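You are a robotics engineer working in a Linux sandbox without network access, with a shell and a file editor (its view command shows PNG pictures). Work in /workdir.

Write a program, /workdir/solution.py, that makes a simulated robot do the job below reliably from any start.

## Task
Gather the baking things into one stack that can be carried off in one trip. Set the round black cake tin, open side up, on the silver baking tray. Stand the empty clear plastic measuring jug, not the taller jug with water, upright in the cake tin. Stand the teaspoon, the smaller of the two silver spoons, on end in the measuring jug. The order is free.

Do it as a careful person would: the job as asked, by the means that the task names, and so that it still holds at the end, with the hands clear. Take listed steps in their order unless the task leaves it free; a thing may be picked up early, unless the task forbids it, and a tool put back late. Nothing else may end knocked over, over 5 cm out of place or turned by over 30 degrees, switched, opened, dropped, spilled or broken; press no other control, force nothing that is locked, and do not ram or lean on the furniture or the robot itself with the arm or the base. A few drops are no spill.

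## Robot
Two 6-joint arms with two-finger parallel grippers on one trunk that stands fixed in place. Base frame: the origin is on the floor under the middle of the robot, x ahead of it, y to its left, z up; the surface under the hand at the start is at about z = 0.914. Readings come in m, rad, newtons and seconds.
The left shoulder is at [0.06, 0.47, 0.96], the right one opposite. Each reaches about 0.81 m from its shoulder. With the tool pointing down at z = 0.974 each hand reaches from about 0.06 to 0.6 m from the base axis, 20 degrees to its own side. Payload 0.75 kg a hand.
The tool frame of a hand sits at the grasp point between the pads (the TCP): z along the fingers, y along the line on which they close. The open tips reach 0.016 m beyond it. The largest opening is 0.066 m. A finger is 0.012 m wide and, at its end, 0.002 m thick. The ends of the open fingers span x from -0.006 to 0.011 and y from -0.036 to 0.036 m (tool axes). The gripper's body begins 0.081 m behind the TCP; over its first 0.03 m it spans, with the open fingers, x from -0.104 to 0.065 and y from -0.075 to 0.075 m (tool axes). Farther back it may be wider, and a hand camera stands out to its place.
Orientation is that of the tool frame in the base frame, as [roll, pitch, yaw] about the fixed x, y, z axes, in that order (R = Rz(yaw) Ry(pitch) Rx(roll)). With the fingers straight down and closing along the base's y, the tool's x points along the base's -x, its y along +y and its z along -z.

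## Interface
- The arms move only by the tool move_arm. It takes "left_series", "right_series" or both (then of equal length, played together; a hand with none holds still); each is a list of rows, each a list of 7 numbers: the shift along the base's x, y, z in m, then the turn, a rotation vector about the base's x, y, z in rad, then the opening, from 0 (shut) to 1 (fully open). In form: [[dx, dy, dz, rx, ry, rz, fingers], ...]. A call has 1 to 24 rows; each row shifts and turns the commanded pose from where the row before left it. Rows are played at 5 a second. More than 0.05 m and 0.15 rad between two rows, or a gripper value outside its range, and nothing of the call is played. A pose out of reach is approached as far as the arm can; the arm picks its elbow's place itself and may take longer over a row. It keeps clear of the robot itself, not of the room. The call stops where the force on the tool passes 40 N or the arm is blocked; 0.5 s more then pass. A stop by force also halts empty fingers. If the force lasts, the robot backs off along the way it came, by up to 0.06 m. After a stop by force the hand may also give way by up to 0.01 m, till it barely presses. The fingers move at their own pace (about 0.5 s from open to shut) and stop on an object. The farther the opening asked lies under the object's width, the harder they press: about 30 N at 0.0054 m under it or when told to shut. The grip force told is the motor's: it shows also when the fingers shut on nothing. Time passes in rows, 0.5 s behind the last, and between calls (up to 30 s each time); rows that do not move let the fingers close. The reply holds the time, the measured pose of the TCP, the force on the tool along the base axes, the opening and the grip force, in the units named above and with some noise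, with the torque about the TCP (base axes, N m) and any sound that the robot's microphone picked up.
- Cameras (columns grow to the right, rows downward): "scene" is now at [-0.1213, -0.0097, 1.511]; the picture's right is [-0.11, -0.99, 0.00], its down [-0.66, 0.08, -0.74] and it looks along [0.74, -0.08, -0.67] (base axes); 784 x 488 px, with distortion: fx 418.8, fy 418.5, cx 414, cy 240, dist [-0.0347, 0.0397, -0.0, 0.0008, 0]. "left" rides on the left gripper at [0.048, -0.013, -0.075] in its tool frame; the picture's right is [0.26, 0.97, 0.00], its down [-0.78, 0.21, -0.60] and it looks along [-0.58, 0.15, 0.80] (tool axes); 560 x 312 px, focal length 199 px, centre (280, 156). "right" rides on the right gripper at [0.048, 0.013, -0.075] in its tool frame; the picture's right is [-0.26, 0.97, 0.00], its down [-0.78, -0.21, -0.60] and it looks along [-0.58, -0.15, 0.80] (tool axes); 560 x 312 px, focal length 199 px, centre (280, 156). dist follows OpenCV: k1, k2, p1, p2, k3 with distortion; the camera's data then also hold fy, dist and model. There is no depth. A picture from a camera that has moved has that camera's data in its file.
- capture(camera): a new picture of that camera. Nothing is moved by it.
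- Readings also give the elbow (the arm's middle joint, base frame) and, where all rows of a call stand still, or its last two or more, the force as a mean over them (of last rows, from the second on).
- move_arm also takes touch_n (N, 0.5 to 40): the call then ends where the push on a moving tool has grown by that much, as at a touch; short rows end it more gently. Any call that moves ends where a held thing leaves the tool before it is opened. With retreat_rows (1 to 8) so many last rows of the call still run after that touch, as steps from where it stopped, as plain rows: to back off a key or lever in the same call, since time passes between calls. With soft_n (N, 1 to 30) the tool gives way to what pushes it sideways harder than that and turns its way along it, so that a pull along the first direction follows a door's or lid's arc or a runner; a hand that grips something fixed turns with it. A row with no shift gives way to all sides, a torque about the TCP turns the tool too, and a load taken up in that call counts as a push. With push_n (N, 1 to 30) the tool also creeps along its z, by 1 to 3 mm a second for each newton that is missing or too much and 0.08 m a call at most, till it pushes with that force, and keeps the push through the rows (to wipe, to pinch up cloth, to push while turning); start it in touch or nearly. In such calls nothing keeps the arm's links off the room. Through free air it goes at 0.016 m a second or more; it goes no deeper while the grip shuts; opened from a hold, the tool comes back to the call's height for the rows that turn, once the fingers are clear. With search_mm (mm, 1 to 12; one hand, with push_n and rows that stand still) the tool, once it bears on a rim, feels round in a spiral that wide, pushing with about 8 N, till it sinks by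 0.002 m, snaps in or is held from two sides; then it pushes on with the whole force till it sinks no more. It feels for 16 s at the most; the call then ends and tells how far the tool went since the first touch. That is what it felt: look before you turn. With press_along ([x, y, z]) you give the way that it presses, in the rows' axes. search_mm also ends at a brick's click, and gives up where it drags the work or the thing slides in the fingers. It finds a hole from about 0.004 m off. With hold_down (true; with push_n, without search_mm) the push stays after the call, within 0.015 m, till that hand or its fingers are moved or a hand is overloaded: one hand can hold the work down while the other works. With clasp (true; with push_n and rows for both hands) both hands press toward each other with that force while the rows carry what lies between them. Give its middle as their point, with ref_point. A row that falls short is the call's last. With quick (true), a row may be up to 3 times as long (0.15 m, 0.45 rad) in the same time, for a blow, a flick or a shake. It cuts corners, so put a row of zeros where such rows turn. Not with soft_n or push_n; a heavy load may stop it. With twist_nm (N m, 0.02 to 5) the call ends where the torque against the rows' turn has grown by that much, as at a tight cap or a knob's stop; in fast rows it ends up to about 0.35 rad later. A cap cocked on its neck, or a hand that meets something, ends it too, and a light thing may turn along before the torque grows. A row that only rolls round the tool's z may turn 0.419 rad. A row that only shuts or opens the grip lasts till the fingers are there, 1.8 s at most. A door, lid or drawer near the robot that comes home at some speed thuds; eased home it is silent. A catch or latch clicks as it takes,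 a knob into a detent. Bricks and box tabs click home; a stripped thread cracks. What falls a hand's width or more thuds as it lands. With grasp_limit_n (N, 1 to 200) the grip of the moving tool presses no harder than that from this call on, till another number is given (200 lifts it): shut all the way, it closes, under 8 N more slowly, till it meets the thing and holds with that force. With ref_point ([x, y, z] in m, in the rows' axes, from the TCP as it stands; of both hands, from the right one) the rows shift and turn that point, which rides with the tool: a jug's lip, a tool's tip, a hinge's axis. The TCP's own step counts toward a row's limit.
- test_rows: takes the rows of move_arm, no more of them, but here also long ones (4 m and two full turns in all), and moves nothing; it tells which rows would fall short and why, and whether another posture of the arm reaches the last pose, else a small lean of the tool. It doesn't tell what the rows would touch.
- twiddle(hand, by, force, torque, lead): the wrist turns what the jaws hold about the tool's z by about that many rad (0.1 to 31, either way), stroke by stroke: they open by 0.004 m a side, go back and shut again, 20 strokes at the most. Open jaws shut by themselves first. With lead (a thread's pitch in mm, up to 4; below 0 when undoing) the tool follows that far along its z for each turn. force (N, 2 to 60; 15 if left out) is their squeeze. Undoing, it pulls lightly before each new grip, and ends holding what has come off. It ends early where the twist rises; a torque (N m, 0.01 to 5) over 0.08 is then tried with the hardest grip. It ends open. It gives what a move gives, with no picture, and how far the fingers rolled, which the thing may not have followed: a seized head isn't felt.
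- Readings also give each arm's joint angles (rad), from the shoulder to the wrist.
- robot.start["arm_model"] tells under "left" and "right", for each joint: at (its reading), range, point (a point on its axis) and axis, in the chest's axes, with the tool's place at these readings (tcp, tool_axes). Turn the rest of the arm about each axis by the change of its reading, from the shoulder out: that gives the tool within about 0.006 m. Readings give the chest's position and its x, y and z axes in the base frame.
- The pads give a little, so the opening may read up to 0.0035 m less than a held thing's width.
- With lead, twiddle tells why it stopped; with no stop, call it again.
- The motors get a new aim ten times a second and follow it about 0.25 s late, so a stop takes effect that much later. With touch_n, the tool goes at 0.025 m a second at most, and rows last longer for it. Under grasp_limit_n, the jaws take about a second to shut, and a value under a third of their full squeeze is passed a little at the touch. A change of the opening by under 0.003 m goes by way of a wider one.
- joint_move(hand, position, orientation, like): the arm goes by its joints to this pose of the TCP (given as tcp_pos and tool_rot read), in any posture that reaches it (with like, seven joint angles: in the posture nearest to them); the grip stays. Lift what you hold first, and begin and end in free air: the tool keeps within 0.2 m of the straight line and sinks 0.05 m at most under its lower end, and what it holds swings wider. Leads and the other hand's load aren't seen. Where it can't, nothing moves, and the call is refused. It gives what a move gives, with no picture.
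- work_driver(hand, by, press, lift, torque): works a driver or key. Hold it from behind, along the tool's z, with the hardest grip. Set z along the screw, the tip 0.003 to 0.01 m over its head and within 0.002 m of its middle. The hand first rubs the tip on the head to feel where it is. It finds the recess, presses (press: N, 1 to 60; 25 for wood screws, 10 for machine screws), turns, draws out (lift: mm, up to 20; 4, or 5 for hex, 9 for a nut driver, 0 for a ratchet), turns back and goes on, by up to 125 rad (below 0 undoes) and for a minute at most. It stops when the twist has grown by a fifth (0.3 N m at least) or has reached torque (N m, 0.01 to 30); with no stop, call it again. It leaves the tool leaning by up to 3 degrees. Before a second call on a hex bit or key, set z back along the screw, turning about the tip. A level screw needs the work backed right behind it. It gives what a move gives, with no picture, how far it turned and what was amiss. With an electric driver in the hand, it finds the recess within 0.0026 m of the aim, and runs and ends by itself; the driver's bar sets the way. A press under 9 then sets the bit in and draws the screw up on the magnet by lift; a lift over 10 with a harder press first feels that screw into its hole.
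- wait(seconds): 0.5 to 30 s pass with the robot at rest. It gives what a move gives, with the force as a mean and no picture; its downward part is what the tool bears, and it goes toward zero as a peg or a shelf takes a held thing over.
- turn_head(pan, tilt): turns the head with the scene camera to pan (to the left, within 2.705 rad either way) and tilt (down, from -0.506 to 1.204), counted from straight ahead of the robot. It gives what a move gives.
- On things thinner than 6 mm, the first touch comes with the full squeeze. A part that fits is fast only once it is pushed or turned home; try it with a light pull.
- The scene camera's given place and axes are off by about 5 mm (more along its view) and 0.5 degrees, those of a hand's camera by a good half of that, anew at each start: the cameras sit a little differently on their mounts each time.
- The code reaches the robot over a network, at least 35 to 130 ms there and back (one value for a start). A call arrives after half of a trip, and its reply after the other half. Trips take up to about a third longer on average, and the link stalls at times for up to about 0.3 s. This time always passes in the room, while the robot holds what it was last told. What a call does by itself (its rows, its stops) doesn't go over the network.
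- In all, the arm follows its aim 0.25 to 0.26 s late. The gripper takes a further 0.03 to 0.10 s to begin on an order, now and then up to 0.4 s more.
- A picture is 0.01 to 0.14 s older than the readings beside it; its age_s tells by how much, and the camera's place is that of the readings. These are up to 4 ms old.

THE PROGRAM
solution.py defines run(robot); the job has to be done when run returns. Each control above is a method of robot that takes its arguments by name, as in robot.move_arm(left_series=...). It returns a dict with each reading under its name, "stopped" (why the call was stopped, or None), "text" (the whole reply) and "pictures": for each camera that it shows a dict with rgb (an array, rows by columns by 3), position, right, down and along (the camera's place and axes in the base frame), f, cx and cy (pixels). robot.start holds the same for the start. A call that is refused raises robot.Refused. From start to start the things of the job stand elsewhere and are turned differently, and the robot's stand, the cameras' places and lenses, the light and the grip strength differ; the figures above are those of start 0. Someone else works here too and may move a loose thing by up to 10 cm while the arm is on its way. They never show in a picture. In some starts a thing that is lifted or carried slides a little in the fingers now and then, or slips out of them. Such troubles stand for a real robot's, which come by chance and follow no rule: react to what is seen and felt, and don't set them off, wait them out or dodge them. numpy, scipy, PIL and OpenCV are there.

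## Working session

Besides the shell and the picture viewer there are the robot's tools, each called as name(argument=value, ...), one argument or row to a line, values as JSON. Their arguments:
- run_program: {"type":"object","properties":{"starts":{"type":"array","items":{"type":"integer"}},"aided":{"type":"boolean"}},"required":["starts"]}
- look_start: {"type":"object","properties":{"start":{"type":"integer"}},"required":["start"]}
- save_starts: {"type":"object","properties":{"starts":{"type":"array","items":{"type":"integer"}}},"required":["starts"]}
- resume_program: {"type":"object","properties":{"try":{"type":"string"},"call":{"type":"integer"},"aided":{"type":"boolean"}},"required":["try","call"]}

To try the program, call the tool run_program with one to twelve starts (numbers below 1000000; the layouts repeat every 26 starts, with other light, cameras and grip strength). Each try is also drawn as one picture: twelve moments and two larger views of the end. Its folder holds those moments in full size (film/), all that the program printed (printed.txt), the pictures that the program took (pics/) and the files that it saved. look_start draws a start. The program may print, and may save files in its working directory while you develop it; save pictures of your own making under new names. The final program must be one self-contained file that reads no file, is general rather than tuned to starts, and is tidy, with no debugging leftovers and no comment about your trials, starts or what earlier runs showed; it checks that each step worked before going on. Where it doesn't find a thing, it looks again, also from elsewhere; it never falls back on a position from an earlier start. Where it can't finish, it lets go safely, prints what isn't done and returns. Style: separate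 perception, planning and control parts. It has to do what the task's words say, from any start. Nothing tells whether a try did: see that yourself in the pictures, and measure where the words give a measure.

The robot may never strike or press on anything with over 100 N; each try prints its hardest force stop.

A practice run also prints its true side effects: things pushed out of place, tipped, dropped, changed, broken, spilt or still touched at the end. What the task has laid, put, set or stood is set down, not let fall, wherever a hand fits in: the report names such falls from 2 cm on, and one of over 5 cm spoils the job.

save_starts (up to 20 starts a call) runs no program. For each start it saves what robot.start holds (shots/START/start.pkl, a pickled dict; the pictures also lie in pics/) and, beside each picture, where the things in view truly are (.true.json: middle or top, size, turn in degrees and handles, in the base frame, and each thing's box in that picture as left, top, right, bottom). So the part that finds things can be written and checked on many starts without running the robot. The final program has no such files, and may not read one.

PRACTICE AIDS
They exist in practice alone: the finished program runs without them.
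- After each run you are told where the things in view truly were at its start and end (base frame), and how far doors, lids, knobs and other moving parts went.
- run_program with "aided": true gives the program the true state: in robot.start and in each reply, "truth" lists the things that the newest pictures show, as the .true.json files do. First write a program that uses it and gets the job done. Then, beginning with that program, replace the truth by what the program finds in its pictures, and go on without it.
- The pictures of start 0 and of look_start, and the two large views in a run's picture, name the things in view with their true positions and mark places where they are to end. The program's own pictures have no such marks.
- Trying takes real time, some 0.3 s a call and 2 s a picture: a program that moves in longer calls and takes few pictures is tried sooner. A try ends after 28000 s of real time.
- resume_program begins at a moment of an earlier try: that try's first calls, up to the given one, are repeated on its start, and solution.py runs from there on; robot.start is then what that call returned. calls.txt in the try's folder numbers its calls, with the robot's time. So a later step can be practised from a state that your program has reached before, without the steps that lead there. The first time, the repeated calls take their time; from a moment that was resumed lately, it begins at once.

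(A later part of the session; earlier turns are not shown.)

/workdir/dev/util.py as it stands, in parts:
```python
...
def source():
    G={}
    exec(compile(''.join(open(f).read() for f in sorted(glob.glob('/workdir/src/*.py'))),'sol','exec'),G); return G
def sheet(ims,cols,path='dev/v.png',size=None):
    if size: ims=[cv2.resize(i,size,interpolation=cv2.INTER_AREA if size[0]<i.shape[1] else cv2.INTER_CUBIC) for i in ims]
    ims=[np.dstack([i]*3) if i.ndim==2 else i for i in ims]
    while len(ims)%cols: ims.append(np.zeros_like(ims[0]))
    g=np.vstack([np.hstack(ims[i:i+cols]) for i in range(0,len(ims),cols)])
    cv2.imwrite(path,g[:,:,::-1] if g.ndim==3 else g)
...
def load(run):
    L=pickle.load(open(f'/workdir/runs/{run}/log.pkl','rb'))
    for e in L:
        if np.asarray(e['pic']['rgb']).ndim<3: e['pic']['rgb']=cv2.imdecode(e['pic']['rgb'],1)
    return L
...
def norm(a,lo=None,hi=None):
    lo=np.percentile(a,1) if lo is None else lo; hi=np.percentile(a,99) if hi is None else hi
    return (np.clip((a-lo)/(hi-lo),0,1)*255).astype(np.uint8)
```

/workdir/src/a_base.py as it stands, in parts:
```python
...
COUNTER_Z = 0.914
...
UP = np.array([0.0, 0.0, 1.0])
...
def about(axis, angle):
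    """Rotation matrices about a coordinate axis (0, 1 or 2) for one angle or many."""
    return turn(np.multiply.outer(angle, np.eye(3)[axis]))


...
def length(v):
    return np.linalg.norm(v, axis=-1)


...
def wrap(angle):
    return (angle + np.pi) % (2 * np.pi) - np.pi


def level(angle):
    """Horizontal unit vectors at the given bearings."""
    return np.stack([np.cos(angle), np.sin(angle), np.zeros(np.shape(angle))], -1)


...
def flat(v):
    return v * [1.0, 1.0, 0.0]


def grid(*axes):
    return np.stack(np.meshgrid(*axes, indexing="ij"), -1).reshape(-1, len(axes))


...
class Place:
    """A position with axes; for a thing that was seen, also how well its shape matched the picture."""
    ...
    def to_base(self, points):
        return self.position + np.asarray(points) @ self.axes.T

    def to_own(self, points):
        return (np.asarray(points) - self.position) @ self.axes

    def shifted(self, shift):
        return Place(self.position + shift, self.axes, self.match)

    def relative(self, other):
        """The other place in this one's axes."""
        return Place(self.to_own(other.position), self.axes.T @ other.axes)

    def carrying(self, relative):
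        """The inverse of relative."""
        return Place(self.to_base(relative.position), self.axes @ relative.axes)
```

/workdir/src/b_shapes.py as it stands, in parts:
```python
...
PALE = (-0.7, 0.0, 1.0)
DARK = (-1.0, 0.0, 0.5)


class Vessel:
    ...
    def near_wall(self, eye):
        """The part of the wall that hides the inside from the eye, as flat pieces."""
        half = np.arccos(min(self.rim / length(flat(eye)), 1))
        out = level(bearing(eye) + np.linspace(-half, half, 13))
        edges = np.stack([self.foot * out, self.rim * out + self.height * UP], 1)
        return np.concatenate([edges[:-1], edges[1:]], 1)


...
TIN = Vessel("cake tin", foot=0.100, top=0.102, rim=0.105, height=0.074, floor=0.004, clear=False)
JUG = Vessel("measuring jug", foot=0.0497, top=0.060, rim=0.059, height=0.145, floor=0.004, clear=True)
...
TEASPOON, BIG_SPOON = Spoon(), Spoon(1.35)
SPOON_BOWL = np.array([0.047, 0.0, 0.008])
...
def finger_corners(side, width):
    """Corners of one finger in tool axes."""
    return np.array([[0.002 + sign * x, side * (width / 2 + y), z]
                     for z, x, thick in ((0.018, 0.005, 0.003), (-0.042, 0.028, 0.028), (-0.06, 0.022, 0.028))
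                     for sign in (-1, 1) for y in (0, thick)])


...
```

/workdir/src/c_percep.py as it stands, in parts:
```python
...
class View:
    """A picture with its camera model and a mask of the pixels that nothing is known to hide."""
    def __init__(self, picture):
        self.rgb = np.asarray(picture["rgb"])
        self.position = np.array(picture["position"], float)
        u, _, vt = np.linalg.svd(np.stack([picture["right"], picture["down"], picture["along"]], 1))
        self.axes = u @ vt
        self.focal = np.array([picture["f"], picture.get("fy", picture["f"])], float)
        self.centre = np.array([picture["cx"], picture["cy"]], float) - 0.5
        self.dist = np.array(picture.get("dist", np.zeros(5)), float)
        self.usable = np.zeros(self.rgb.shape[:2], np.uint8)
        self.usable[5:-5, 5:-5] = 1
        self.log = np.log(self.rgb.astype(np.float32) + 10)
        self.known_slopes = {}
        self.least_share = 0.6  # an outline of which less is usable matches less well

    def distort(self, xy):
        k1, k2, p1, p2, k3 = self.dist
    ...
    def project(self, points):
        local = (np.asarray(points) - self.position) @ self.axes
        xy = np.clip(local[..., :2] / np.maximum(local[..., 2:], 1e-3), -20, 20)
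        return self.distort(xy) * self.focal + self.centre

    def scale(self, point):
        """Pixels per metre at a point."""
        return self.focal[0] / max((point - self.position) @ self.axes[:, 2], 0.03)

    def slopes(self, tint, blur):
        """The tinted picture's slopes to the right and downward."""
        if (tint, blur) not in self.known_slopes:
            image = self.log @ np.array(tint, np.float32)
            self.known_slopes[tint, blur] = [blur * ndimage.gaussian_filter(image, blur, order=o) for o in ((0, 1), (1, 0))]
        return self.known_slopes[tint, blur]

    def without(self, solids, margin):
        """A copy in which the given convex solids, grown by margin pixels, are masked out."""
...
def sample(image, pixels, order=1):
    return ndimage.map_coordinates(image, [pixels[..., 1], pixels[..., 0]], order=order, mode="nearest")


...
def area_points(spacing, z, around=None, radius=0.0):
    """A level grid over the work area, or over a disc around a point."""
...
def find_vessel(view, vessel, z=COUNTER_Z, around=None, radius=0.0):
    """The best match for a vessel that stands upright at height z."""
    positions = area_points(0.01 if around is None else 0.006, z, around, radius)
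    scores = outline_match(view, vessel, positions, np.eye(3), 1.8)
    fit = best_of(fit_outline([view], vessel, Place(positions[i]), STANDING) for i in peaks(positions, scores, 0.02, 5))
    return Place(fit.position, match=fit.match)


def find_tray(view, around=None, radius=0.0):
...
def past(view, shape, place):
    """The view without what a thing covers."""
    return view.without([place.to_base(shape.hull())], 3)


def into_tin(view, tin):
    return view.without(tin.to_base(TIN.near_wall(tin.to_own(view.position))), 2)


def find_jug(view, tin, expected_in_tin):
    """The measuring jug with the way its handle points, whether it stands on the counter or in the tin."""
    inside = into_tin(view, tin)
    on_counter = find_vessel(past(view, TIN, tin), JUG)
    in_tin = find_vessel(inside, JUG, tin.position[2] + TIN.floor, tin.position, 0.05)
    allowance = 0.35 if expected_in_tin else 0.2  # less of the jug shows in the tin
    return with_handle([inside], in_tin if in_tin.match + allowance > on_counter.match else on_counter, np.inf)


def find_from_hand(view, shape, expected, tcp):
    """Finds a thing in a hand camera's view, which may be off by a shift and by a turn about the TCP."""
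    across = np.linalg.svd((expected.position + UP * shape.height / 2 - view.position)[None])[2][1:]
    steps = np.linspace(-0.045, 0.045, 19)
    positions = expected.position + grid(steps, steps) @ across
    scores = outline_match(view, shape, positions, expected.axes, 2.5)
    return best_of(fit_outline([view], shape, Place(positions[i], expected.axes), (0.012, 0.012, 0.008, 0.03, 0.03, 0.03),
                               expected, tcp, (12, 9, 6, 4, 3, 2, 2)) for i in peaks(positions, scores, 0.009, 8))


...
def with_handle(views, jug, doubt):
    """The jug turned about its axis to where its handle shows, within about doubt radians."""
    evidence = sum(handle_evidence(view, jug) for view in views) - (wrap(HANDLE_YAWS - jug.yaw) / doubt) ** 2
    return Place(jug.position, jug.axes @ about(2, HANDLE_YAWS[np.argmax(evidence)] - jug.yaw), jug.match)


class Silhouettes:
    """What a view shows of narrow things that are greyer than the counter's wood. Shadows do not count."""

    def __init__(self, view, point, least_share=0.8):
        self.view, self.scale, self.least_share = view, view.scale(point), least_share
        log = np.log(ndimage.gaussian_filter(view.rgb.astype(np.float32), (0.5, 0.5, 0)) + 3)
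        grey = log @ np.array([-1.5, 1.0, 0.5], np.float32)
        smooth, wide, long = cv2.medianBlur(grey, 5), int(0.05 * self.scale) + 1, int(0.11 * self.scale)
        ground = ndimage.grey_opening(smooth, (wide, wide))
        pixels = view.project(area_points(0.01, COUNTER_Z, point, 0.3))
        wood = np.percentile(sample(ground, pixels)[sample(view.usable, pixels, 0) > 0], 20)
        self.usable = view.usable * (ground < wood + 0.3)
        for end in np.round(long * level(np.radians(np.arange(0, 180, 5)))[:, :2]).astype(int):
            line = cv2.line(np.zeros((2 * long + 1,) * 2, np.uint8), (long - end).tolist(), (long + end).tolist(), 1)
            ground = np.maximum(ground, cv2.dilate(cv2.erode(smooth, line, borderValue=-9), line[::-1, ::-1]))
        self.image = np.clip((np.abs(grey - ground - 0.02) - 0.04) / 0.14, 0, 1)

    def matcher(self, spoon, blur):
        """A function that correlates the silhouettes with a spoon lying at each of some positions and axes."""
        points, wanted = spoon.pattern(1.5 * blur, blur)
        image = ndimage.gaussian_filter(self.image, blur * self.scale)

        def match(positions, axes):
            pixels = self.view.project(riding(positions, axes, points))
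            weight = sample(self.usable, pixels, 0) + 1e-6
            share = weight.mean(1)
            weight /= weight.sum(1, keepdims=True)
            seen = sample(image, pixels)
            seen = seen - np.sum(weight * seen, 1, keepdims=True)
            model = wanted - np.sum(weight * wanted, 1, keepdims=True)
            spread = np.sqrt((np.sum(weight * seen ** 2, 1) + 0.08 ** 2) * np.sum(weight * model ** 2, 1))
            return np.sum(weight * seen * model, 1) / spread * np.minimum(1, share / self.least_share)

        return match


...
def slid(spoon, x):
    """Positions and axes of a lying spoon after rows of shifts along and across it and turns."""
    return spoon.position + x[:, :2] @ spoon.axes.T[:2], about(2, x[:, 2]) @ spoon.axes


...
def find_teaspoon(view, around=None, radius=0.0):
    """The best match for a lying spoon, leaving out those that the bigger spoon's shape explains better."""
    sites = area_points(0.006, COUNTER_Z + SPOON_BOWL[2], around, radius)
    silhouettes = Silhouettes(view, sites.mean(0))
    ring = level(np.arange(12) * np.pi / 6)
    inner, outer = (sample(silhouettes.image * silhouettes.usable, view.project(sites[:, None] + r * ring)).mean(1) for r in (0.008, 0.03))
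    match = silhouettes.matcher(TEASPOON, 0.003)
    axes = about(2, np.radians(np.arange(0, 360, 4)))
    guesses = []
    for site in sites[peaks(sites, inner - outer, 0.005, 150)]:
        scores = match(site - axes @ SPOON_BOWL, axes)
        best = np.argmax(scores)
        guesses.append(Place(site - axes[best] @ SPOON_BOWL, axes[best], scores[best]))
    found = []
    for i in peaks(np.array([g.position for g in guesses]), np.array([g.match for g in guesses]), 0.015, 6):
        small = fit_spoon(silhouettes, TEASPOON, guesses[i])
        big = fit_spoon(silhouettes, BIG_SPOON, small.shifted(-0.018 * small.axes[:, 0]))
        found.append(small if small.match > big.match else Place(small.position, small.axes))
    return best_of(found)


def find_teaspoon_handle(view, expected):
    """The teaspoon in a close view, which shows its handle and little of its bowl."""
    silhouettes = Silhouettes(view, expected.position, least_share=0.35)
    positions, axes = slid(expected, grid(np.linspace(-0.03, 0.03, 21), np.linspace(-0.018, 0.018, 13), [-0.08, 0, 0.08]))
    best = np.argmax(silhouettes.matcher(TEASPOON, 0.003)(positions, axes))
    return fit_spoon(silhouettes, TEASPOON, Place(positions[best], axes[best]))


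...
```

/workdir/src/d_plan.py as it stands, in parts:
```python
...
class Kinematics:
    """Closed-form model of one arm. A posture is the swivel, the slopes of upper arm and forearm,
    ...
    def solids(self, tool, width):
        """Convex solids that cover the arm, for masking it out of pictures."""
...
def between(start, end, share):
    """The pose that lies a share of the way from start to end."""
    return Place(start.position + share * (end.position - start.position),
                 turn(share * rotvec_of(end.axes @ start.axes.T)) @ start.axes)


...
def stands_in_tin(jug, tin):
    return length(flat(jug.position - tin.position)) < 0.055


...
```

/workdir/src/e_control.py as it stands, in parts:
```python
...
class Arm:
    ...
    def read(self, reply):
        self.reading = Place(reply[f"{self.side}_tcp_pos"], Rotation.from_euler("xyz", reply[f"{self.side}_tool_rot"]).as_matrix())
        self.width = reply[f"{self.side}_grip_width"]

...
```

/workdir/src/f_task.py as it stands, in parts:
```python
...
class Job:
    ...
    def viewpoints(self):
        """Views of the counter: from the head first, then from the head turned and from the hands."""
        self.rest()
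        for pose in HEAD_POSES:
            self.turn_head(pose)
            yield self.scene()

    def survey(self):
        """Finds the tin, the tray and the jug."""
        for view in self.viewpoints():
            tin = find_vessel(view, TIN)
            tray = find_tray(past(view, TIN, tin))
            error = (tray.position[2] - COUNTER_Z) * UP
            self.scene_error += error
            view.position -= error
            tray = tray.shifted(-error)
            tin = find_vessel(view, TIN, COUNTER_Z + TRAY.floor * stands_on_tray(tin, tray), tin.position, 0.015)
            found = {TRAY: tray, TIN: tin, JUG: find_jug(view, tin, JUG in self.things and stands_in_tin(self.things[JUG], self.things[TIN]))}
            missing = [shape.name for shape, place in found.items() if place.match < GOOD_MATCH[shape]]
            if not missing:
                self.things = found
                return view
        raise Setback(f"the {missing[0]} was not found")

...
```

```bash
cd /workdir && python3 -m dev.rep 015
```

```text
015_start8 tin push 0,-2 t0 e 0,1,-1 w4.7 | fall 1 t0 F3 | jug push 0,-2 t4 e -1,3,8 w4.0 | fall 1 t1 F12 | sp z927 F7 w7.4 | spoon fall 3 t78>72 at 24,-2 jug t0 moved 0
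    hand .93 .82 .93 .91 .66 ; held .97 .96 .87 .92 .49 .52 ; spoon_evidence  1.000
015_start10 tin push 5,-12 t1 e -3,-3,3 w3.9 | fall 2 t1 F7 | jug push 0,0 t2 e -1,-1,1 w3.4 | fall 1 t2 F11 | sp z926 F11 w7.8 | spoon fall 13 t80>73 at 21,5 jug t0 moved 0
    hand .89 .80 .88 .89 .67 ; held .98 .85 .84 .85 .65 .76 ; spoon_evidence  0.975
015_start11 tin push 4,-4 t1 e 0,3,-2 w4.4 | fall 2 t1 F7 | jug push 11,-8 t2 e -8,-5,4 w3.9 | fall 1 t0 F11 | sp z928 F9 w2.0 | spoon fall 4 t95>94 at 12,-2 jug t0 moved 0
    hand .92 .89 .90 .90 .67 ; held .96 .95 .96 .92 .63 .73 ; spoon_evidence  1.000
015_start13 tin push -1,-5 t1 e 1,1,-1 w3.7 | fall 0 t0 F6 | jug push -2,-1 t1 e 6,10,2 w6.9 | fall 1 t2 F11 | sp z927 F10 w7.7 | spoon fall 2 t80>74 at 22,3 jug t0 moved 0
    hand .91 .76 .60 .90 .91 .79 ; held .98 .95 .96 .65 .72 .52 ; the measuring jug has been moved; spoon_evidence  1.000
015_start14 tin push 9,0 t1 e -5,6,6 w3.3 | fall 0 t0 F6 | jug push 5,-1 t4 e -4,-6,-1 w3.5 | fall 1 t0 F9 | sp z929 F7 w7.6 | spoon fall 6 t74>66 at 12,-2 jug t0 moved 0
    hand .87 .60 .85 .90 .90 .82 ; held .98 .93 .93 .64 .68 .60 ; the measuring jug has been moved; spoon_evidence  1.000
015_start15 tin push 14,-15 t2 e -9,-11,-1 w3.2 | fall 4 t2 F5 | jug push 0,1 t2 e -11,-7,3 w7.7 | jug push 0,3 t1 e -13,-4,3 w8.9 | fall 1 t1 F11 | sp z930 F9 w5.9 | spoon fall 44 t73>72 at 22,5 jug t0 moved 0
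    hand .88 .69 .71 .94 .93 .74 ; held .98 .92 .83 .90 .91 .68 .66 ; the measuring jug is not in the fingers; spoon_evidence  1.000
015_start16 tin push -2,1 t0 e 5,-6,-4 w2.7 | fall 1 t0 F-0 | jug push 3,0 t0 e 16,2,4 w3.5 | fall 1 t1 F12 | sp z932 F6 w7.6 | spoon fall 11 t74>70 at 22,-4 jug t0 moved 0
    hand .96 .74 .92 .91 .75 ; held .97 .94 .95 .87 .57 .73 ; spoon_evidence  1.000
015_start17 tin push -4,-1 t0 e -7,-9,-4 w2.9 | fall 1 t0 F4 | jug push -1,2 t0 e -4,-12,7 w3.9 | fall 1 t0 F12
    hand .96 .91 .93 .93 ; held .97 .92 .84 .88 .65 .70 ; the teaspoon is not under the fingers; the teaspoon is not under the fingers; the teaspoon is not under the fingers; the teaspoon is not under the fingers; the teaspoon is not under the fingers; the teaspoon is not under the fingers
015_start18 tin push 5,-4 t2 e -8,9,3 w2.7 | fall 0 t0 F7 | jug push -1,-3 t1 e 2,1,-1 w4.9 | fall 1 t0 F5 | sp z931 F6 w6.9 | sp z931 F6 w7.0 | spoon fall 12 t71>67 at 16,-2 jug t0 moved 0
    hand .87 .89 .91 .91 .62 ; held .96 .92 .95 .88 .57 .66 ; the teaspoon is not in the fingers; spoon_evidence  1.000
015_start19 tin push 5,-16 t1 e 5,-1,0 w3.0 | fall 1 t0 F2 | jug push 8,3 t2 e 3,9,0 w4.6 | fall 0 t0 F9 | sp z932 F6 w7.7 | spoon fall 9 t75>73 at 24,17 jug t0 moved 2
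    hand .88 .87 .70 .90 .90 .70 ; held .97 .95 .92 .86 .72 .74 ; the cake tin has been moved; spoon_evidence  1.000
015_start20 tin push 0,-1 t0 e -4,0,-4 w2.9 | fall 0 t0 F5 | jug push -4,-5 t2 e -2,5,3 w9.0 | fall 1 t1 F6 | sp z924 F4 w1.9 | spoon fall 30 t99>139 at 36,14 jug t0 moved 2
    hand .95 .76 .92 .93 .72 ; held .97 .94 .91 .68 .63 .57 ; the teaspoon is not under the fingers; spoon_evidence  0.675
015_start24 tin push -12,2 t0 e -13,12,-4 w2.8 | fall 1 t0 F7 | jug push -9,-7 t2 e 4,-1,0 w9.1 | fall 1 t1 F7 | sp z930 F10 w7.5 | spoon fall 13 t84>80 at 31,15 jug t0 moved 19
    hand .86 .65 .93 .91 .93 .65 ; held .96 .91 .96 .67 .48 .53 .34 ; spoon_evidence  1.000
```

```bash
cd /workdir && awk '/find_teaspoon /{f=1} f' runs/015_start17/out.txt | head -16 | cut -c1-170; echo; awk '/find_teaspoon /{f=1} f' runs/015_start20/out.txt | grep -v "find_vessel\|find_tray" | cut -c1-170
```

```text
  = find_teaspoon  <356,313,914 y126 t0 m0.90>
52 94.5 l travel/move 359,291,1018 off -7,3,-1 Fz 1.1 w 38.0  
53 PIC 17 left take_spoon/hand_view/look 
  = find_teaspoon  <358,299,914 y127 t0 m0.84>
  = plan_spoon_grip  <-51,-3,17 y26 t157 m0.00>
54 101.6 l travel/move 390,260,974 off -9,3,-3 Fz -3.0 w 38.0  
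55 102.8 l settle/move 396,259,966 off -5,2,0 Fz 6.4 w 38.0  
56 PIC 18 left close_look/hand_view/look 
  = find_teaspoon_handle  <357,300,914 y127 t0 m0.60>
SETBACK the teaspoon is not under the fingers
57 106.8 l travel/move 249,594,1206 off 2,2,-5 Fz 10.0 w 65.9  
58 PIC 19 scene survey/viewpoints/scene 
  = find_vessel cake tin <455,63,914 y0 t0 m0.88>
  = find_tray  <497,60,914 y0 t0 m0.98>
  = find_vessel cake tin <452,63,918 y0 t0 m0.88>
  = find_jug  <437,57,922 y14 t0 m0.56>

  = find_teaspoon  <346,323,914 y-2 t0 m0.92>
56 100.2 l travel/move 335,362,1044 off -2,3,0 Fz 4.5 w 38.0  
57 101.6 l travel/move 314,322,1015 off -3,3,0 Fz 6.0 w 38.0  
58 PIC 17 left take_spoon/hand_view/look 
  = find_teaspoon  <331,320,914 y1 t0 m0.91>
  = plan_spoon_grip  <-55,0,16 y0 t146 m0.00>
59 108.3 l travel/move 278,319,980 off -1,3,5 Fz 6.3 w 38.0  spoon[380,374,921 y-3 t11 f911]
60 109.7 l settle/move 275,320,961 off -2,4,4 Fz 8.2 w 38.0  spoon[380,374,921 y-3 t13 f911]
61 PIC 18 left close_look/hand_view/look 
  = find_teaspoon_handle  <339,289,914 y8 t0 m0.18>
SETBACK the teaspoon is not under the fingers
62 115.9 l travel/move 274,569,1167 off -3,0,-1 Fz -11.1 w 66.1  
63 117.3 l travel/move 241,593,1207 off -3,3,1 Fz -12.8 w 66.1  
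64 PIC 19 scene survey/viewpoints/scene 
  = find_jug  <412,-54,922 y52 t0 m0.43>
  = find_teaspoon  <383,375,914 y-1 t0 m0.92>
65 127.9 l travel/move 363,416,1041 off -3,5,4 Fz 6.7 w 37.9  
66 129.3 l travel/move 357,378,1017 off -3,5,4 Fz 5.8 w 37.9  
67 PIC 20 left take_spoon/hand_view/look 
  = find_teaspoon  <374,369,914 y2 t0 m0.92>
  = plan_spoon_grip  <-55,0,16 y0 t146 m0.00>
68 135.0 l travel/move 320,367,975 off -2,5,4 Fz 7.4 w 37.9  
69 136.2 l settle/move 319,366,961 off -3,3,3 Fz 7.4 w 37.9  
70 PIC 21 left close_look/hand_view/look 
  = find_teaspoon_handle  <376,383,914 y5 t0 m0.92>
71 138.2 l settle/move 322,377,944 off -2,2,3 Fz 8.3 w 37.9  
72 140.7 l sink/press_down 322,378,936 off -2,3,-4 Fz 6.8 w 37.9  
73 142.1 l sink/press_down 322,378,931 off -2,3,-9 Fz 7.9 w 37.9  
74 143.5 l sink/press_down 322,378,928 off -2,3,-12 Fz 7.2 w 37.9  
75 145.1 l sink/press_down 322,377,925 off -2,3,-15 Fz 10.0 w 37.8  
76 146.5 l sink/press_down 322,377,925 off -2,3,-15 Fz 8.4 w 37.7  
77 PIC 22 left close_look/hand_view/look 
  = find_teaspoon_handle  <378,387,914 y6 t0 m0.95>
78 149.5 l shut_on_surface/press_down 323,377,924 off -1,2,-16 Fz 9.1 w 15.5  spoon[380,371,921 y0 t13 f911]
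79 151.7 l shut_on_surface/press_down 323,376,924 off -1,2,-16 Fz 4.4 w 1.9  spoon[381,366,925 y-8 t83 f904]
80 153.2 l rise/move 319,380,955 off -5,5,-31 Fz -11.3 w 1.9  spoon[378,373,955 y-7 t82 f935]
  = plan_insertion  <402,-40,1231 y124 t117 m0.00> <421,-68,1057 y124 t133 m0.00> 1.104
81 158.7 l travel/move 329,84,1177 off -1,4,-26 Fz -14.1 w 1.9  spoon[322,100,1124 y103 t100 f1058]
82 PIC 23 left sight/hand_view/look 
  = find_from_hand cake tin <389,-33,922 y-0 t3 m0.72>
83 161.3 l travel/move 397,-39,1226 off -4,2,-28 Fz -3.1 w 1.9  spoon[400,-57,1169 y8 t100 f1099]
84 163.9 l settle/move 414,-55,1112 off -3,3,-23 Fz 6.1 w 1.9  spoon[413,-65,1053 y60 t100 f982]
85 166.5 l stand_spoon/move 420,-63,1063 off -1,6,-13 Fz 2.2 w 1.9  jug[396,-38,994 y42 t0 f922] spoon[417,-68,1005 y77 t99 f933] jb[385,-48,926]
86 167.5 l let_go/set_opening 421,-64,1063 off -1,5,-14 Fz 10.6 w 19.8  jug[396,-39,994 y42 t0 f922] spoon[415,-73,994 y76 t102 f922] jb[385,-49,926]
87 169.3 l rise/move 408,-45,1089 off 3,-1,-55 Fz -7.7 w 19.8  jug[397,-38,994 y43 t0 f922] spoon[386,-66,975 y26 t139 f923] jb[386,-48,926]
88 170.7 l rise/move 405,-41,1130 off 4,-3,-54 Fz 2.5 w 19.8  
89 175.1 l travel/move 241,604,1241 off 4,7,-22 Fz 12.0 w 65.7  
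90 PIC 24 scene survey/viewpoints/scene 
  = find_jug  <413,-55,922 y52 t0 m0.42>
  = spoon_evidence  0.675
```

```bash
cd /workdir && grep -B7 -A3 SETBACK runs/015_start15/out.txt | cut -c1-230; awk '/shut_on/{f=1} f' runs/015_start15/out.txt | head -16 | cut -c1-170; echo;  grep -B5 -A2 SETBACK runs/015_start18/out.txt | cut -c1-230
```

```text
35 PIC 10 scene transfer/pinch/scene 
  = fit_outline measuring jug <661,309,917 y-166 t2 m0.82>
36 55.7 l settle/move 677,359,1078 off -2,3,-7 Fz -10.2 w 7.7  jug[636,309,1025 y-165 t1 f950] jb[649,311,956]
37 PIC 11 scene transfer/lift/scene 
  = find_held measuring jug <657,309,954 y-167 t3 m0.90>
  = with_handle  <657,309,954 y-164 t3 m0.90>
38 58.4 l transfer/move 572,232,1157 off 0,0,0 Fz -8.8 w 0.0 row 10 (left hand): the held thing left the tool jug[644,317,986 y-149 t0 f914] jb[656,324,918]
SETBACK the measuring jug is not in the fingers
39 59.4 l let_go/set_opening 574,232,1159 off 3,1,2 Fz -1.7 w 38.1  
40 61.4 l rise/move 547,235,1224 off 7,0,-7 Fz -13.2 w 38.1  
41 64.7 l travel/move 243,600,1222 off 9,5,5 Fz 11.1 w 65.8  
83 145.8 l shut_on_surface/press_down 320,320,931 off 3,2,-24 Fz 7.9 w 16.2  
84 147.8 l shut_on_surface/press_down 320,320,930 off 3,2,-24 Fz 9.1 w 5.9  spoon[334,328,921 y29 t2 f914]
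85 149.4 l rise/move 318,321,964 off 1,4,-36 Fz -8.9 w 5.4  spoon[332,329,954 y29 t1 f946]
  = plan_insertion  <440,34,1230 y131 t125 m0.00> <462,9,1055 y131 t141 m0.00> 1.161
86 154.7 l travel/move 342,109,1183 off 4,3,-32 Fz -14.8 w 5.4  spoon[337,110,1164 y138 t61 f1099]
87 PIC 26 left sight/hand_view/look 
  = find_from_hand cake tin <423,15,914 y-0 t2 m0.74>
88 157.3 l travel/move 431,33,1226 off 3,1,-35 Fz -9.9 w 5.4  spoon[434,29,1210 y-176 t88 f1139]
89 160.0 l settle/move 448,18,1111 off 3,2,-29 Fz 7.0 w 5.4  spoon[450,15,1094 y142 t78 f1024]
90 162.6 l stand_spoon/move 455,10,1054 off 3,2,-29 Fz 4.1 w 5.4  spoon[455,9,1036 y138 t73 f967]
91 163.6 l let_go/set_opening 455,11,1050 off 4,3,-32 Fz 3.6 w 20.3  spoon[458,4,992 y134 t72 f922]
92 165.7 l rise/move 443,26,1096 off 8,-1,-57 Fz -8.2 w 20.3  
93 166.9 l rise/move 438,28,1124 off 7,-3,-54 Fz -0.3 w 20.3  
94 170.9 l travel/move 243,600,1236 off 8,3,-28 Fz 11.4 w 65.6  
95 PIC 27 scene survey/viewpoints/scene 
  = find_vessel cake tin <431,8,914 y0 t0 m0.87>

62 PIC 19 left close_look/hand_view/look 
  = find_teaspoon_handle  <314,205,914 y-41 t0 m0.94>
63 114.1 l shut_on_surface/press_down 274,238,931 off -2,2,-10 Fz 1.3 w 15.8  
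64 116.1 l shut_on_surface/press_down 274,237,931 off -1,1,-10 Fz 6.1 w 6.9  spoon[313,205,921 y-42 t1 f914]
65 117.7 l rise/move 272,240,962 off -4,5,-25 Fz -10.6 w 0.1  spoon[307,214,926 y-41 t8 f910]
SETBACK the teaspoon is not in the fingers
66 118.7 l let_go/set_opening 272,240,962 off -4,5,-24 Fz -9.3 w 38.2  spoon[306,215,921 y-41 t5 f913]
67 120.6 l rise/move 257,253,1037 off -2,3,-24 Fz -9.1 w 38.2  
```

```bash
cd /workdir && grep "PIC.*close\|_handle  <.*914" runs/015_start15/out.txt | cut -c1-80; grep "find_jug\|PIC.*sight" runs/015_start24/out.txt | tail -3; python3 -m dev.pv 015_start17:18 015_start15:23 015_start15:24 015_start15:25 015_start20:19:.4,-.04,1:3 015_start20:23
```

```text
71 PIC 23 left close_look/hand_view/look 
  = find_teaspoon_handle  <343,333,914 y26 t0 m0.83>
75 PIC 24 left close_look/hand_view/look 
  = find_teaspoon_handle  <368,344,914 y26 t0 m0.84>
82 PIC 25 left close_look/hand_view/look 
  = find_teaspoon_handle  <367,345,914 y26 t0 m0.63>
  = find_jug  <412,-54,922 y-52 t0 m0.43>
67 PIC 22 left sight/hand_view/look spoon[341,92,1127 y142 t69 f1059]
  = find_jug  <432,-51,922 y64 t0 m0.40>
```

View /workdir/dev/v.png

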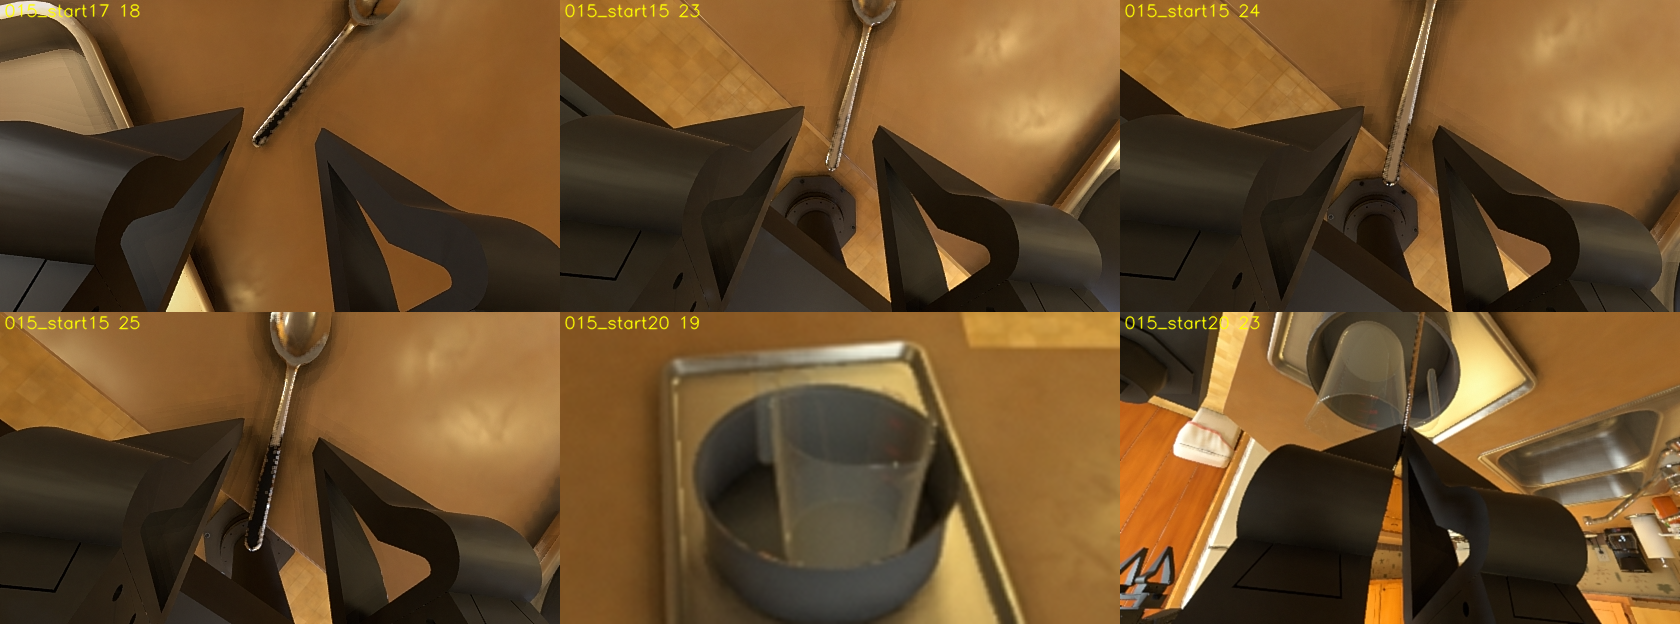

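```bash
cd /workdir && cat > dev/t9.py <<'EOF'
"""jug in tin from survey pictures, for several tints"""
from dev.util import *
from multiprocessing import Pool
import os
G=source(); globals().update({k:v for k,v in G.items() if k not in ('run',) and not k.startswith('__')})
TINTS=[(-0.7,0,1),(-0.4,0,1),(0,0,1)]
def one(d):
    out=[]
    if not os.path.exists(d+'/log.pkl'): return out
    done=set()
    for i,e in enumerate(load(d[5:])):
        if 'survey' not in e['tag'] or 'jb' not in e['truth'] or e['cam']!='scene': continue
        T=e['truth']; ins=bool(np.linalg.norm((T['tin'][0]-T['jb'][0])[:2])<0.06)
        if ins in done or T['tin'][3]<0.916: continue
        done.add(ins)
        v=View(e['pic']); v.position[2]-=find_tray(past(v,TIN,Place(T['tin'][0]-.037*UP)),T['tray'][0],0.02).position[2]-COUNTER_Z
        tin=find_vessel(v,TIN,COUNTER_Z+0.004,T['tin'][0],0.03); r=[]
        for t in TINTS:
            JUG.tint=t; b=find_vessel(into_tin(v,tin),JUG,tin.position[2]+TIN.floor,tin.position,0.05)
            r+=[b.match,length(flat(b.position-tin.position-T['jb'][0]+T['tin'][0]))*1e3]
        out.append((d[5:],i,ins,r))
    return out
if __name__=='__main__':
    R=sum(Pool(2).map(one,sorted(sum((glob.glob(f'runs/{p}*') for p in sys.argv[1:]),[]))),[])
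    np.set_printoptions(linewidth=200)
    for k,t in enumerate(TINTS):
        print(t,'empty',np.round(sorted(r[3][2*k] for r in R if not r[2])[-5:],2)); print('  full',np.array([r[3][2*k]*100 for r in R if r[2]]).astype(int)); print('  err ',np.array([r[3][2*k+1] for r in R if r[2]]).astype(int))
EOF
OMP_NUM_THREADS=1 python3 -m dev.t9 011 014 015
```

```text
(-0.7, 0, 1) empty [0.35 0.35 0.35 0.36 0.38]
  full [69 59 53 49 69 65 43 58 65 58 51 65 70 62 59 71 71 65 55 51 66 43 43 41]
  err  [ 3  5  0  2  2  5  0  2  1  4  4  3  1  3  2  3  2  5  3  4  2 30  1 17]
(-0.4, 0, 1) empty [0.34 0.34 0.36 0.37 0.4 ]
  full [77 69 61 55 77 73 54 64 74 65 64 74 78 70 65 76 80 72 61 58 73 43 51 62]
  err  [3 5 0 2 2 5 0 1 1 4 4 3 1 3 3 3 2 5 3 3 2 1 1 4]
(0, 0, 1) empty [0.29 0.3  0.3  0.31 0.35]
  full [78 74 64 57 78 76 61 68 76 67 68 76 80 72 67 77 82 74 63 59 74 48 57 68]
  err  [3 5 0 2 2 5 0 1 1 4 4 3 1 3 3 3 2 5 3 4 2 2 2 4]
```

```bash
cd /workdir && cat > dev/t10.py <<'EOF'
"""held jug / standing jug in hand views, for two tints"""
from dev.util import *
from multiprocessing import Pool
G=source(); globals().update({k:v for k,v in G.items() if k not in ('run',) and not k.startswith('__')})
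st=pickle.load(open('shots/8/start.pkl','rb')); K={s:Kinematics(st,s) for s in ('left','right')}
TINTS=[(-0.7,0,1),(-0.3,0,1),(0,0,1)]
def masked(e):
    v=View(e['pic']); tools={s:Place(a[0]-a[2],a[1]@a[3].T) for s,a in e['arms'].items()}
    if e['cam']=='scene': return v.without([x for s,a in e['arms'].items() for x in K[s].solids(tools[s],a[4])],5),None
    s=e['cam']; a=e['arms'][s]; o='left' if s=='right' else 'right'
    cam=tools[s].carrying(Place(a[0],a[1]).relative(Place(v.position,v.axes))); v.position,v.axes=cam.position,cam.axes
    return v.without([tools[s].to_base(finger_corners(k,a[4])) for k in (-1,1)],8).without(K[o].solids(tools[o],e['arms'][o][4]),5),tools[s]
def one(d):
    out=[]
    for i,e in enumerate(load(d[5:])):
        T=e['truth']
        if 'jb' not in T or np.linalg.norm((T['tin'][0]-T['jb'][0])[:2])>0.06 or T['jug'][2]>5: continue
        if not('set_down' in e['tag'] or 'sight' in e['tag']): continue
        v,tool=masked(e); tin=Place(T['tin'][0]-.037*UP)
        if tool:
            seen=find_from_hand(v,TIN,tin,tool.position); cam=tin.carrying(seen.relative(Place(v.position,v.axes))); v.position,v.axes=cam.position,cam.axes
        else: v.position+=tin.position-find_vessel(v,TIN,tin.position[2],tin.position,0.02).position
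        v=into_tin(v,tin); r=[]; true=Place(T['jb'][0]-.004*UP,about(2,np.radians(T['jb'][1])))
        for t in TINTS:
            JUG.tint=t; G['PALE']=t; b=find_vessel(v,JUG,true.position[2],true.position,0.04)
            r+=[b.match,length(flat(b.position-true.position))*1e3,abs(np.degrees(wrap(with_handle([v],b,np.inf).yaw-true.yaw)))]
        out.append((e['cam'],r))
    return out
if __name__=='__main__':
    R=sum(Pool(2).map(one,sorted(sum((glob.glob(f'runs/{p}*') for p in sys.argv[1:]),[]))),[])
    for c in ('scene','right','left'):
        A=np.array([r for k,r in R if k==c]); print(c,len(A))
        for k,t in enumerate(TINTS): print('  ',t,'match',np.round(np.percentile(A[:,3*k],[0,10,50]),2),'err',np.round(np.percentile(A[:,3*k+1],[50,90,100])),'yaw bad',(A[:,3*k+2]>12).sum())
EOF
OMP_NUM_THREADS=1 python3 -m dev.t10 014 015
```

```text
scene 42
   (-0.7, 0, 1) match [0.19 0.34 0.59] err [3. 4. 9.] yaw bad 12
   (-0.3, 0, 1) match [0.21 0.39 0.69] err [3. 5. 8.] yaw bad 11
   (0, 0, 1) match [0.21 0.39 0.7 ] err [3. 5. 8.] yaw bad 12
right 42
   (-0.7, 0, 1) match [0.35 0.43 0.62] err [ 2.  7. 18.] yaw bad 5
   (-0.3, 0, 1) match [0.45 0.54 0.7 ] err [ 2.  4. 18.] yaw bad 5
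   (0, 0, 1) match [0.46 0.55 0.68] err [ 2.  5. 10.] yaw bad 5
left 19
   (-0.7, 0, 1) match [0.26 0.28 0.56] err [ 2.  3. 14.] yaw bad 8
   (-0.3, 0, 1) match [0.21 0.43 0.62] err [ 1.  3. 12.] yaw bad 5
   (0, 0, 1) match [0.24 0.41 0.64] err [ 2.  3. 13.] yaw bad 5
```

```bash
cd /workdir && cat > dev/t11.py <<'EOF'
from dev.t10 import *
ims=[]
for r,i in (('015_start17',18),('015_start15',24),('015_start15',25),('011_start12',23)):
    e=load(r)[i]; v,tool=masked(e); S=Silhouettes(v,flat(e['truth']['spoon'][0])+COUNTER_Z*UP,0.35)
    lum=v.log.mean(-1); g=ndimage.gaussian_gradient_magnitude(lum,0.8)
    sharp=np.clip((g-0.03)/0.05,0,1)*S.usable; k=int(0.012*S.scale)|1
    filled=cv2.morphologyEx(sharp,cv2.MORPH_CLOSE,cv2.getStructuringElement(cv2.MORPH_ELLIPSE,(k,k)))
    f=lambda a: np.dstack([norm(a*S.usable,0,1)]*2+[norm(a*S.usable+0.4*(1-S.usable),0,1)])
    ims+=[v.rgb,f(S.image),f(filled)]
sheet(ims,3,size=(448,250))
EOF
python3 -m dev.t11
```

```text
(no output)
```

View /workdir/dev/v.png

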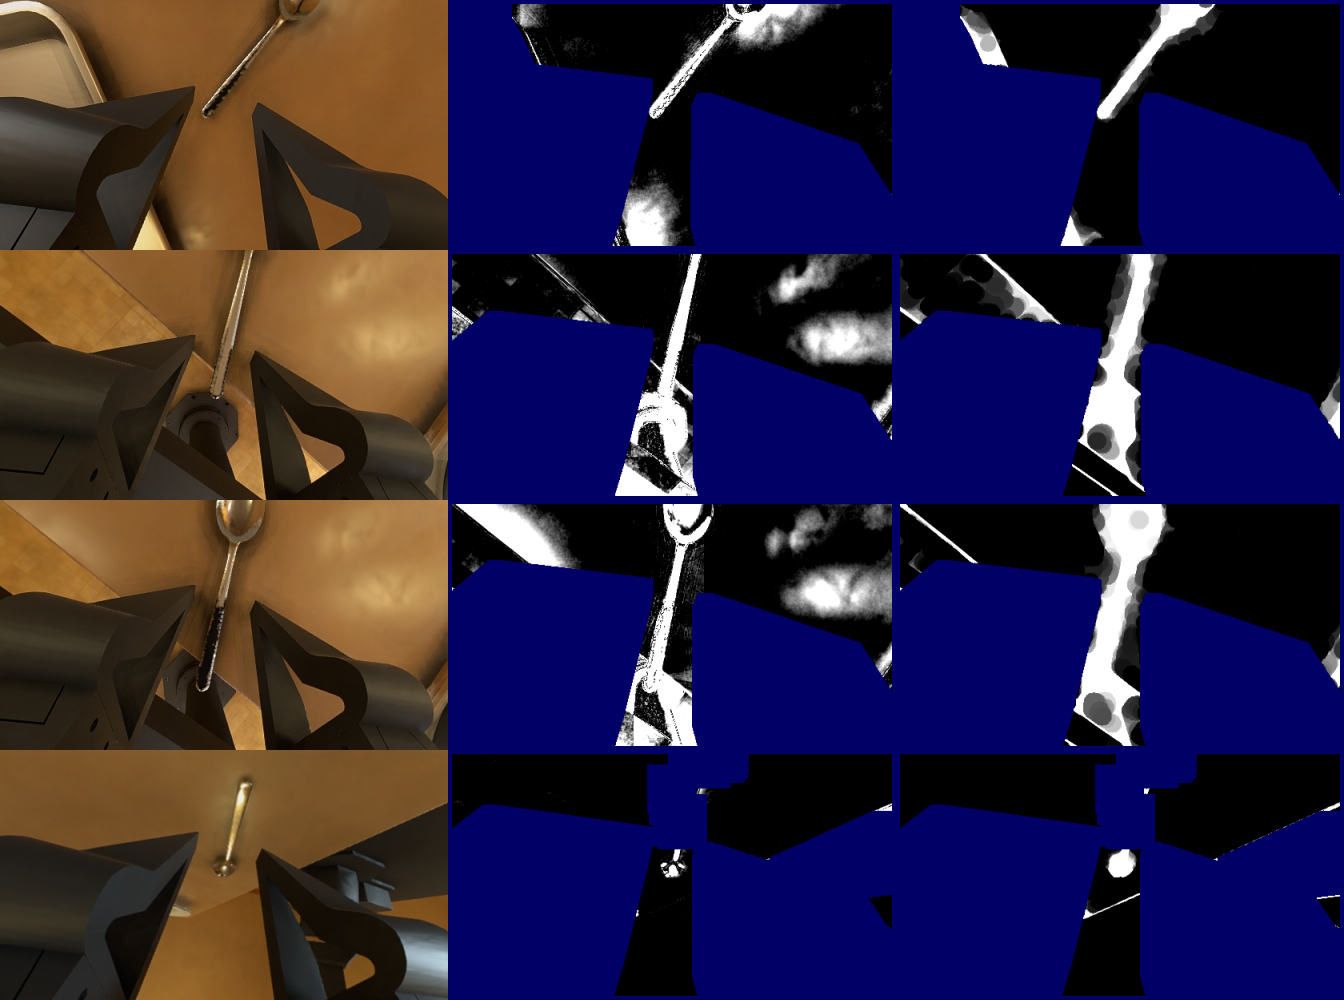

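```bash
cd /workdir && python3 - <<'EOF'
from dev.ed import *
sub('b_shapes.py','DARK = (-1.0, 0.0, 0.5)\n','DARK = (-1.0, 0.0, 0.5)\nBRIGHT = (0.0, 0.0, 1.0)\n')
sub('c_percep.py','''matches less well
''','''matches less well
        self.tint = None  # replaces a thing's own tint where it is not seen against the counter
''')
sub('c_percep.py','''downward."""
''','''downward."""
        tint = self.tint or tint
''')
between('c_percep.py','def into_tin','def find_from_hand','''def into_tin(view, tin):
    """The view for a thing that stands in the tin."""
    view = view.without(tin.to_base(TIN.near_wall(tin.to_own(view.position))), 2)
    view.tint = BRIGHT
    return view


def find_jug(view, tin, left_in_tin=None):
    """The measuring jug with the way its handle points, whether it stands on the counter or in the tin."""
    outside, inside = past(view, TIN, tin), into_tin(view, tin)
    on_counter = find_vessel(outside, JUG)
    in_tin = find_vessel(inside, JUG, tin.position[2] + TIN.floor, tin.position, 0.05)
    if on_counter.match > in_tin.match + (0.35 if left_in_tin else 0.2):  # less of the jug shows in the tin
        return with_handle([outside], on_counter, np.inf)
    if left_in_tin:
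        return with_handle([inside], Place(in_tin.position, left_in_tin.axes, in_tin.match), 0.7)
    return with_handle([inside], in_tin, np.inf)


''')
sub('f_task.py','JUG: find_jug(view, tin, JUG in self.things and stands_in_tin(self.things[JUG], self.things[TIN]))}','JUG: find_jug(view, tin, self.things[JUG] if stacked else None)}')
sub('f_task.py','''        for view in self.viewpoints():
            tin =''','''        stacked = bool(self.things) and stands_in_tin(self.things[JUG], self.things[TIN])
        for view in self.viewpoints():
            tin =''')
EOF
cat > dev/t12.py <<'EOF'
"""re-runs the close looks and first looks at the spoon; error along/across against truth less the first look's"""
from dev.t10 import *
import re
def one(d):
    txt=open(d+'/out.txt').read(); L=load(d[5:]); prev=None; o=[]
    for m in re.finditer(r'PIC (\d+) left \S+ .*\n  = (find_teaspoon\w*) +<(-?\d+),(-?\d+),\d+ y(-?\d+) t0 m(\S+)>',txt):
        e=L[int(m[1])]; v,tool=masked(e); T=e['truth']['spoon']; true=Place(flat(T[0])+COUNTER_Z*UP,about(2,np.radians(T[1])))
        if m[2]=='find_teaspoon': f=find_teaspoon(v,true.to_base(SPOON_BOWL),0.05); o.append('|')
        else: f=find_teaspoon_handle(v,prev)
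        prev=f; x=true.to_own(f.position)*1e3; o.append(f"{m[1]}:{x[0]:.0f},{x[1]:.0f} {m[6][1:]}>{f.match*100:.0f}")
        if len(o)>8: break
    return d[5:]+' '+' '.join(o)
if __name__=='__main__': print('\n'.join(Pool(2).map(one,sorted(sum((glob.glob(f'runs/{p}*') for p in sys.argv[1:]),[])))))
EOF
python3 - <<'EOF'
from dev.ed import *
between('c_percep.py','class Silhouettes','    def matcher','''class Silhouettes:
    """What a view shows of narrow things that are greyer than the counter's wood, within radius of a point.
    Shadows do not count, nor does the soft glare that a near view shows."""

    def __init__(self, view, point, radius, least_share=0.8):
        self.view, self.scale, self.least_share = view, view.scale(point), least_share
        log = np.log(ndimage.gaussian_filter(view.rgb.astype(np.float32), (0.5, 0.5, 0)) + 3)
        grey = log @ np.array([-1.5, 1.0, 0.5], np.float32)
        smooth, wide, long = cv2.medianBlur(grey, 5), int(0.05 * self.scale) + 1, int(0.11 * self.scale)
        ground = ndimage.grey_opening(smooth, (wide, wide))
        pixels = view.project(area_points(radius / 30, COUNTER_Z, point, radius))
        wood = np.percentile(np.append(sample(ground, pixels)[sample(view.usable, pixels, 0) > 0], 0), 20)
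        self.usable = view.usable * (ground < wood + 0.3)
        for end in np.round(long * level(np.radians(np.arange(0, 180, 5)))[:, :2]).astype(int):
            line = cv2.line(np.zeros((2 * long + 1,) * 2, np.uint8), (long - end).tolist(), (long + end).tolist(), 1)
            ground = np.maximum(ground, cv2.dilate(cv2.erode(smooth, line, borderValue=-9), line[::-1, ::-1]))
        self.image = np.clip((np.abs(grey - ground - 0.02) - 0.04) / 0.14, 0, 1)
        if self.scale > 1200:
            sharp = np.clip(ndimage.gaussian_gradient_magnitude(view.log.mean(-1), 0.8) / 0.025 - 1, 0, 1)
            disc = cv2.getStructuringElement(cv2.MORPH_ELLIPSE, (int(0.015 * self.scale) | 1,) * 2)
            self.image = np.minimum(self.image, cv2.morphologyEx(sharp * self.usable, cv2.MORPH_CLOSE, disc))

''')
sub('c_percep.py','Silhouettes(view, sites.mean(0))','Silhouettes(view, sites.mean(0), radius + 0.04 if radius else 0.3)')
sub('c_percep.py','Silhouettes(view, expected.position, least_share=0.35)','Silhouettes(view, expected.position, 0.06, least_share=0.35)')
EOF
OMP_NUM_THREADS=1 python3 -m dev.t12 011_start12 014 015
```

```text
011_start12 | 22:-11,0 .79>79 23:-26,5 .72>77 | 25:-11,0 .80>80 26:-26,4 .75>77 | 28:-11,1 .79>79 29:-27,5 .74>76
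014_start12 | 25:-11,0 .79>79 26:-26,5 .74>77 27:-11,5 .70>73 28:-9,5 .66>74
014_start2 | 27:-6,-4 .83>83 28:-4,1 .89>89 29:-3,4 .90>90
014_start24 | 36:0,-14 .84>84 37:-2,-16 .88>89 38:-4,-15 .91>92
014_start5 | 24:3,10 .85>85 25:3,6 .88>89 26:2,3 .87>88
014_start6 | 22:0,-3 .76>76 23:-37,-56 .03>4 | 25:0,-3 .89>89 26:1,1 .88>88 27:-0,1 .95>95
014_start7 | 21:-4,-1 .89>89 22:-6,-1 .87>89 23:0,-2 .96>96
014_start8 | 26:2,0 .84>84 27:2,-0 .91>91 28:-2,-2 .92>92
014_start9 | 20:-2,-6 .83>83 21:-4,-7 .87>87 22:-7,-7 .92>92
015_start10 | 17:-7,-2 .89>89 18:-8,-1 .90>90 19:0,-2 .95>96 20:0,-2 .95>95
015_start11 | 17:-5,4 .75>75 18:-5,0 .89>89 19:-3,-2 .86>87
015_start13 | 20:-9,-5 .87>87 21:-12,-6 .88>89 22:-2,-6 .96>96 23:-2,-6 .95>95
015_start14 | 20:0,5 .89>89 21:7,6 .94>94 22:8,5 .95>95
015_start15 | 22:6,4 .84>84 23:10,-1 .83>83 24:38,-5 .84>84 25:5,0 .63>69
015_start16 | 17:2,0 .80>80 18:-1,3 .71>71 19:0,5 .94>94
015_start17 | 17:-2,2 .84>84 18:-2,1 .60>74 | 20:-3,2 .85>85 21:-3,1 .59>73 | 23:-2,2 .84>84 24:-1,1 .59>75
015_start18 | 17:5,-7 .87>87 18:5,-2 .93>93 19:2,0 .94>94 | 21:5,-6 .85>85 22:4,-3 .92>92 23:3,-1 .93>93
015_start19 | 20:4,-17 .83>83 21:-2,-16 .88>88 22:-5,-14 .94>94
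015_start20 | 17:-10,-2 .91>91 18:-45,-66 .18>0 | 20:-6,-5 .92>92 21:-5,9 .92>91 22:-2,13 .95>95
015_start24 | 19:1,-14 .85>85 20:-2,-15 .85>86 21:-4,-15 .91>92
015_start8 | 17:2,0 .84>84 18:1,-1 .91>92 19:-1,-2 .91>91
```

```bash
cd /workdir && cat > dev/t11.py <<'EOF'
from dev.t10 import *
for r,i in (('015_start15',24),('015_start13',22),('015_start8',19),('014_start12',27)):
    e=load(r)[i]; v,tool=masked(e); T=e['truth']['spoon']; true=Place(flat(T[0])+COUNTER_Z*UP,about(2,np.radians(T[1])))
    f=find_teaspoon_handle(v,true); f=f.shifted(-true.to_own(f.position)[0]*f.axes[:,0])
    S=Silhouettes(v,true.position,0.06,0.35)
    print(r,(S.matcher(TEASPOON,0.001)(*slid(f,grid(np.arange(-0.025,0.041,0.005),[0],[0])))*100).astype(int))
EOF
python3 -m dev.t11
```

```text
015_start15 [28 34 41 49 56 63 68 71 77 80 81 83 83 83]
015_start13 [75 80 84 89 94 94 88 83 80 75 69 62 56 49]
015_start8 [56 63 72 82 89 90 86 82 80 79 78 77 74 67]
014_start12 [51 62 68 70 66 60 55 52 47 40 34 29 24 20]
```

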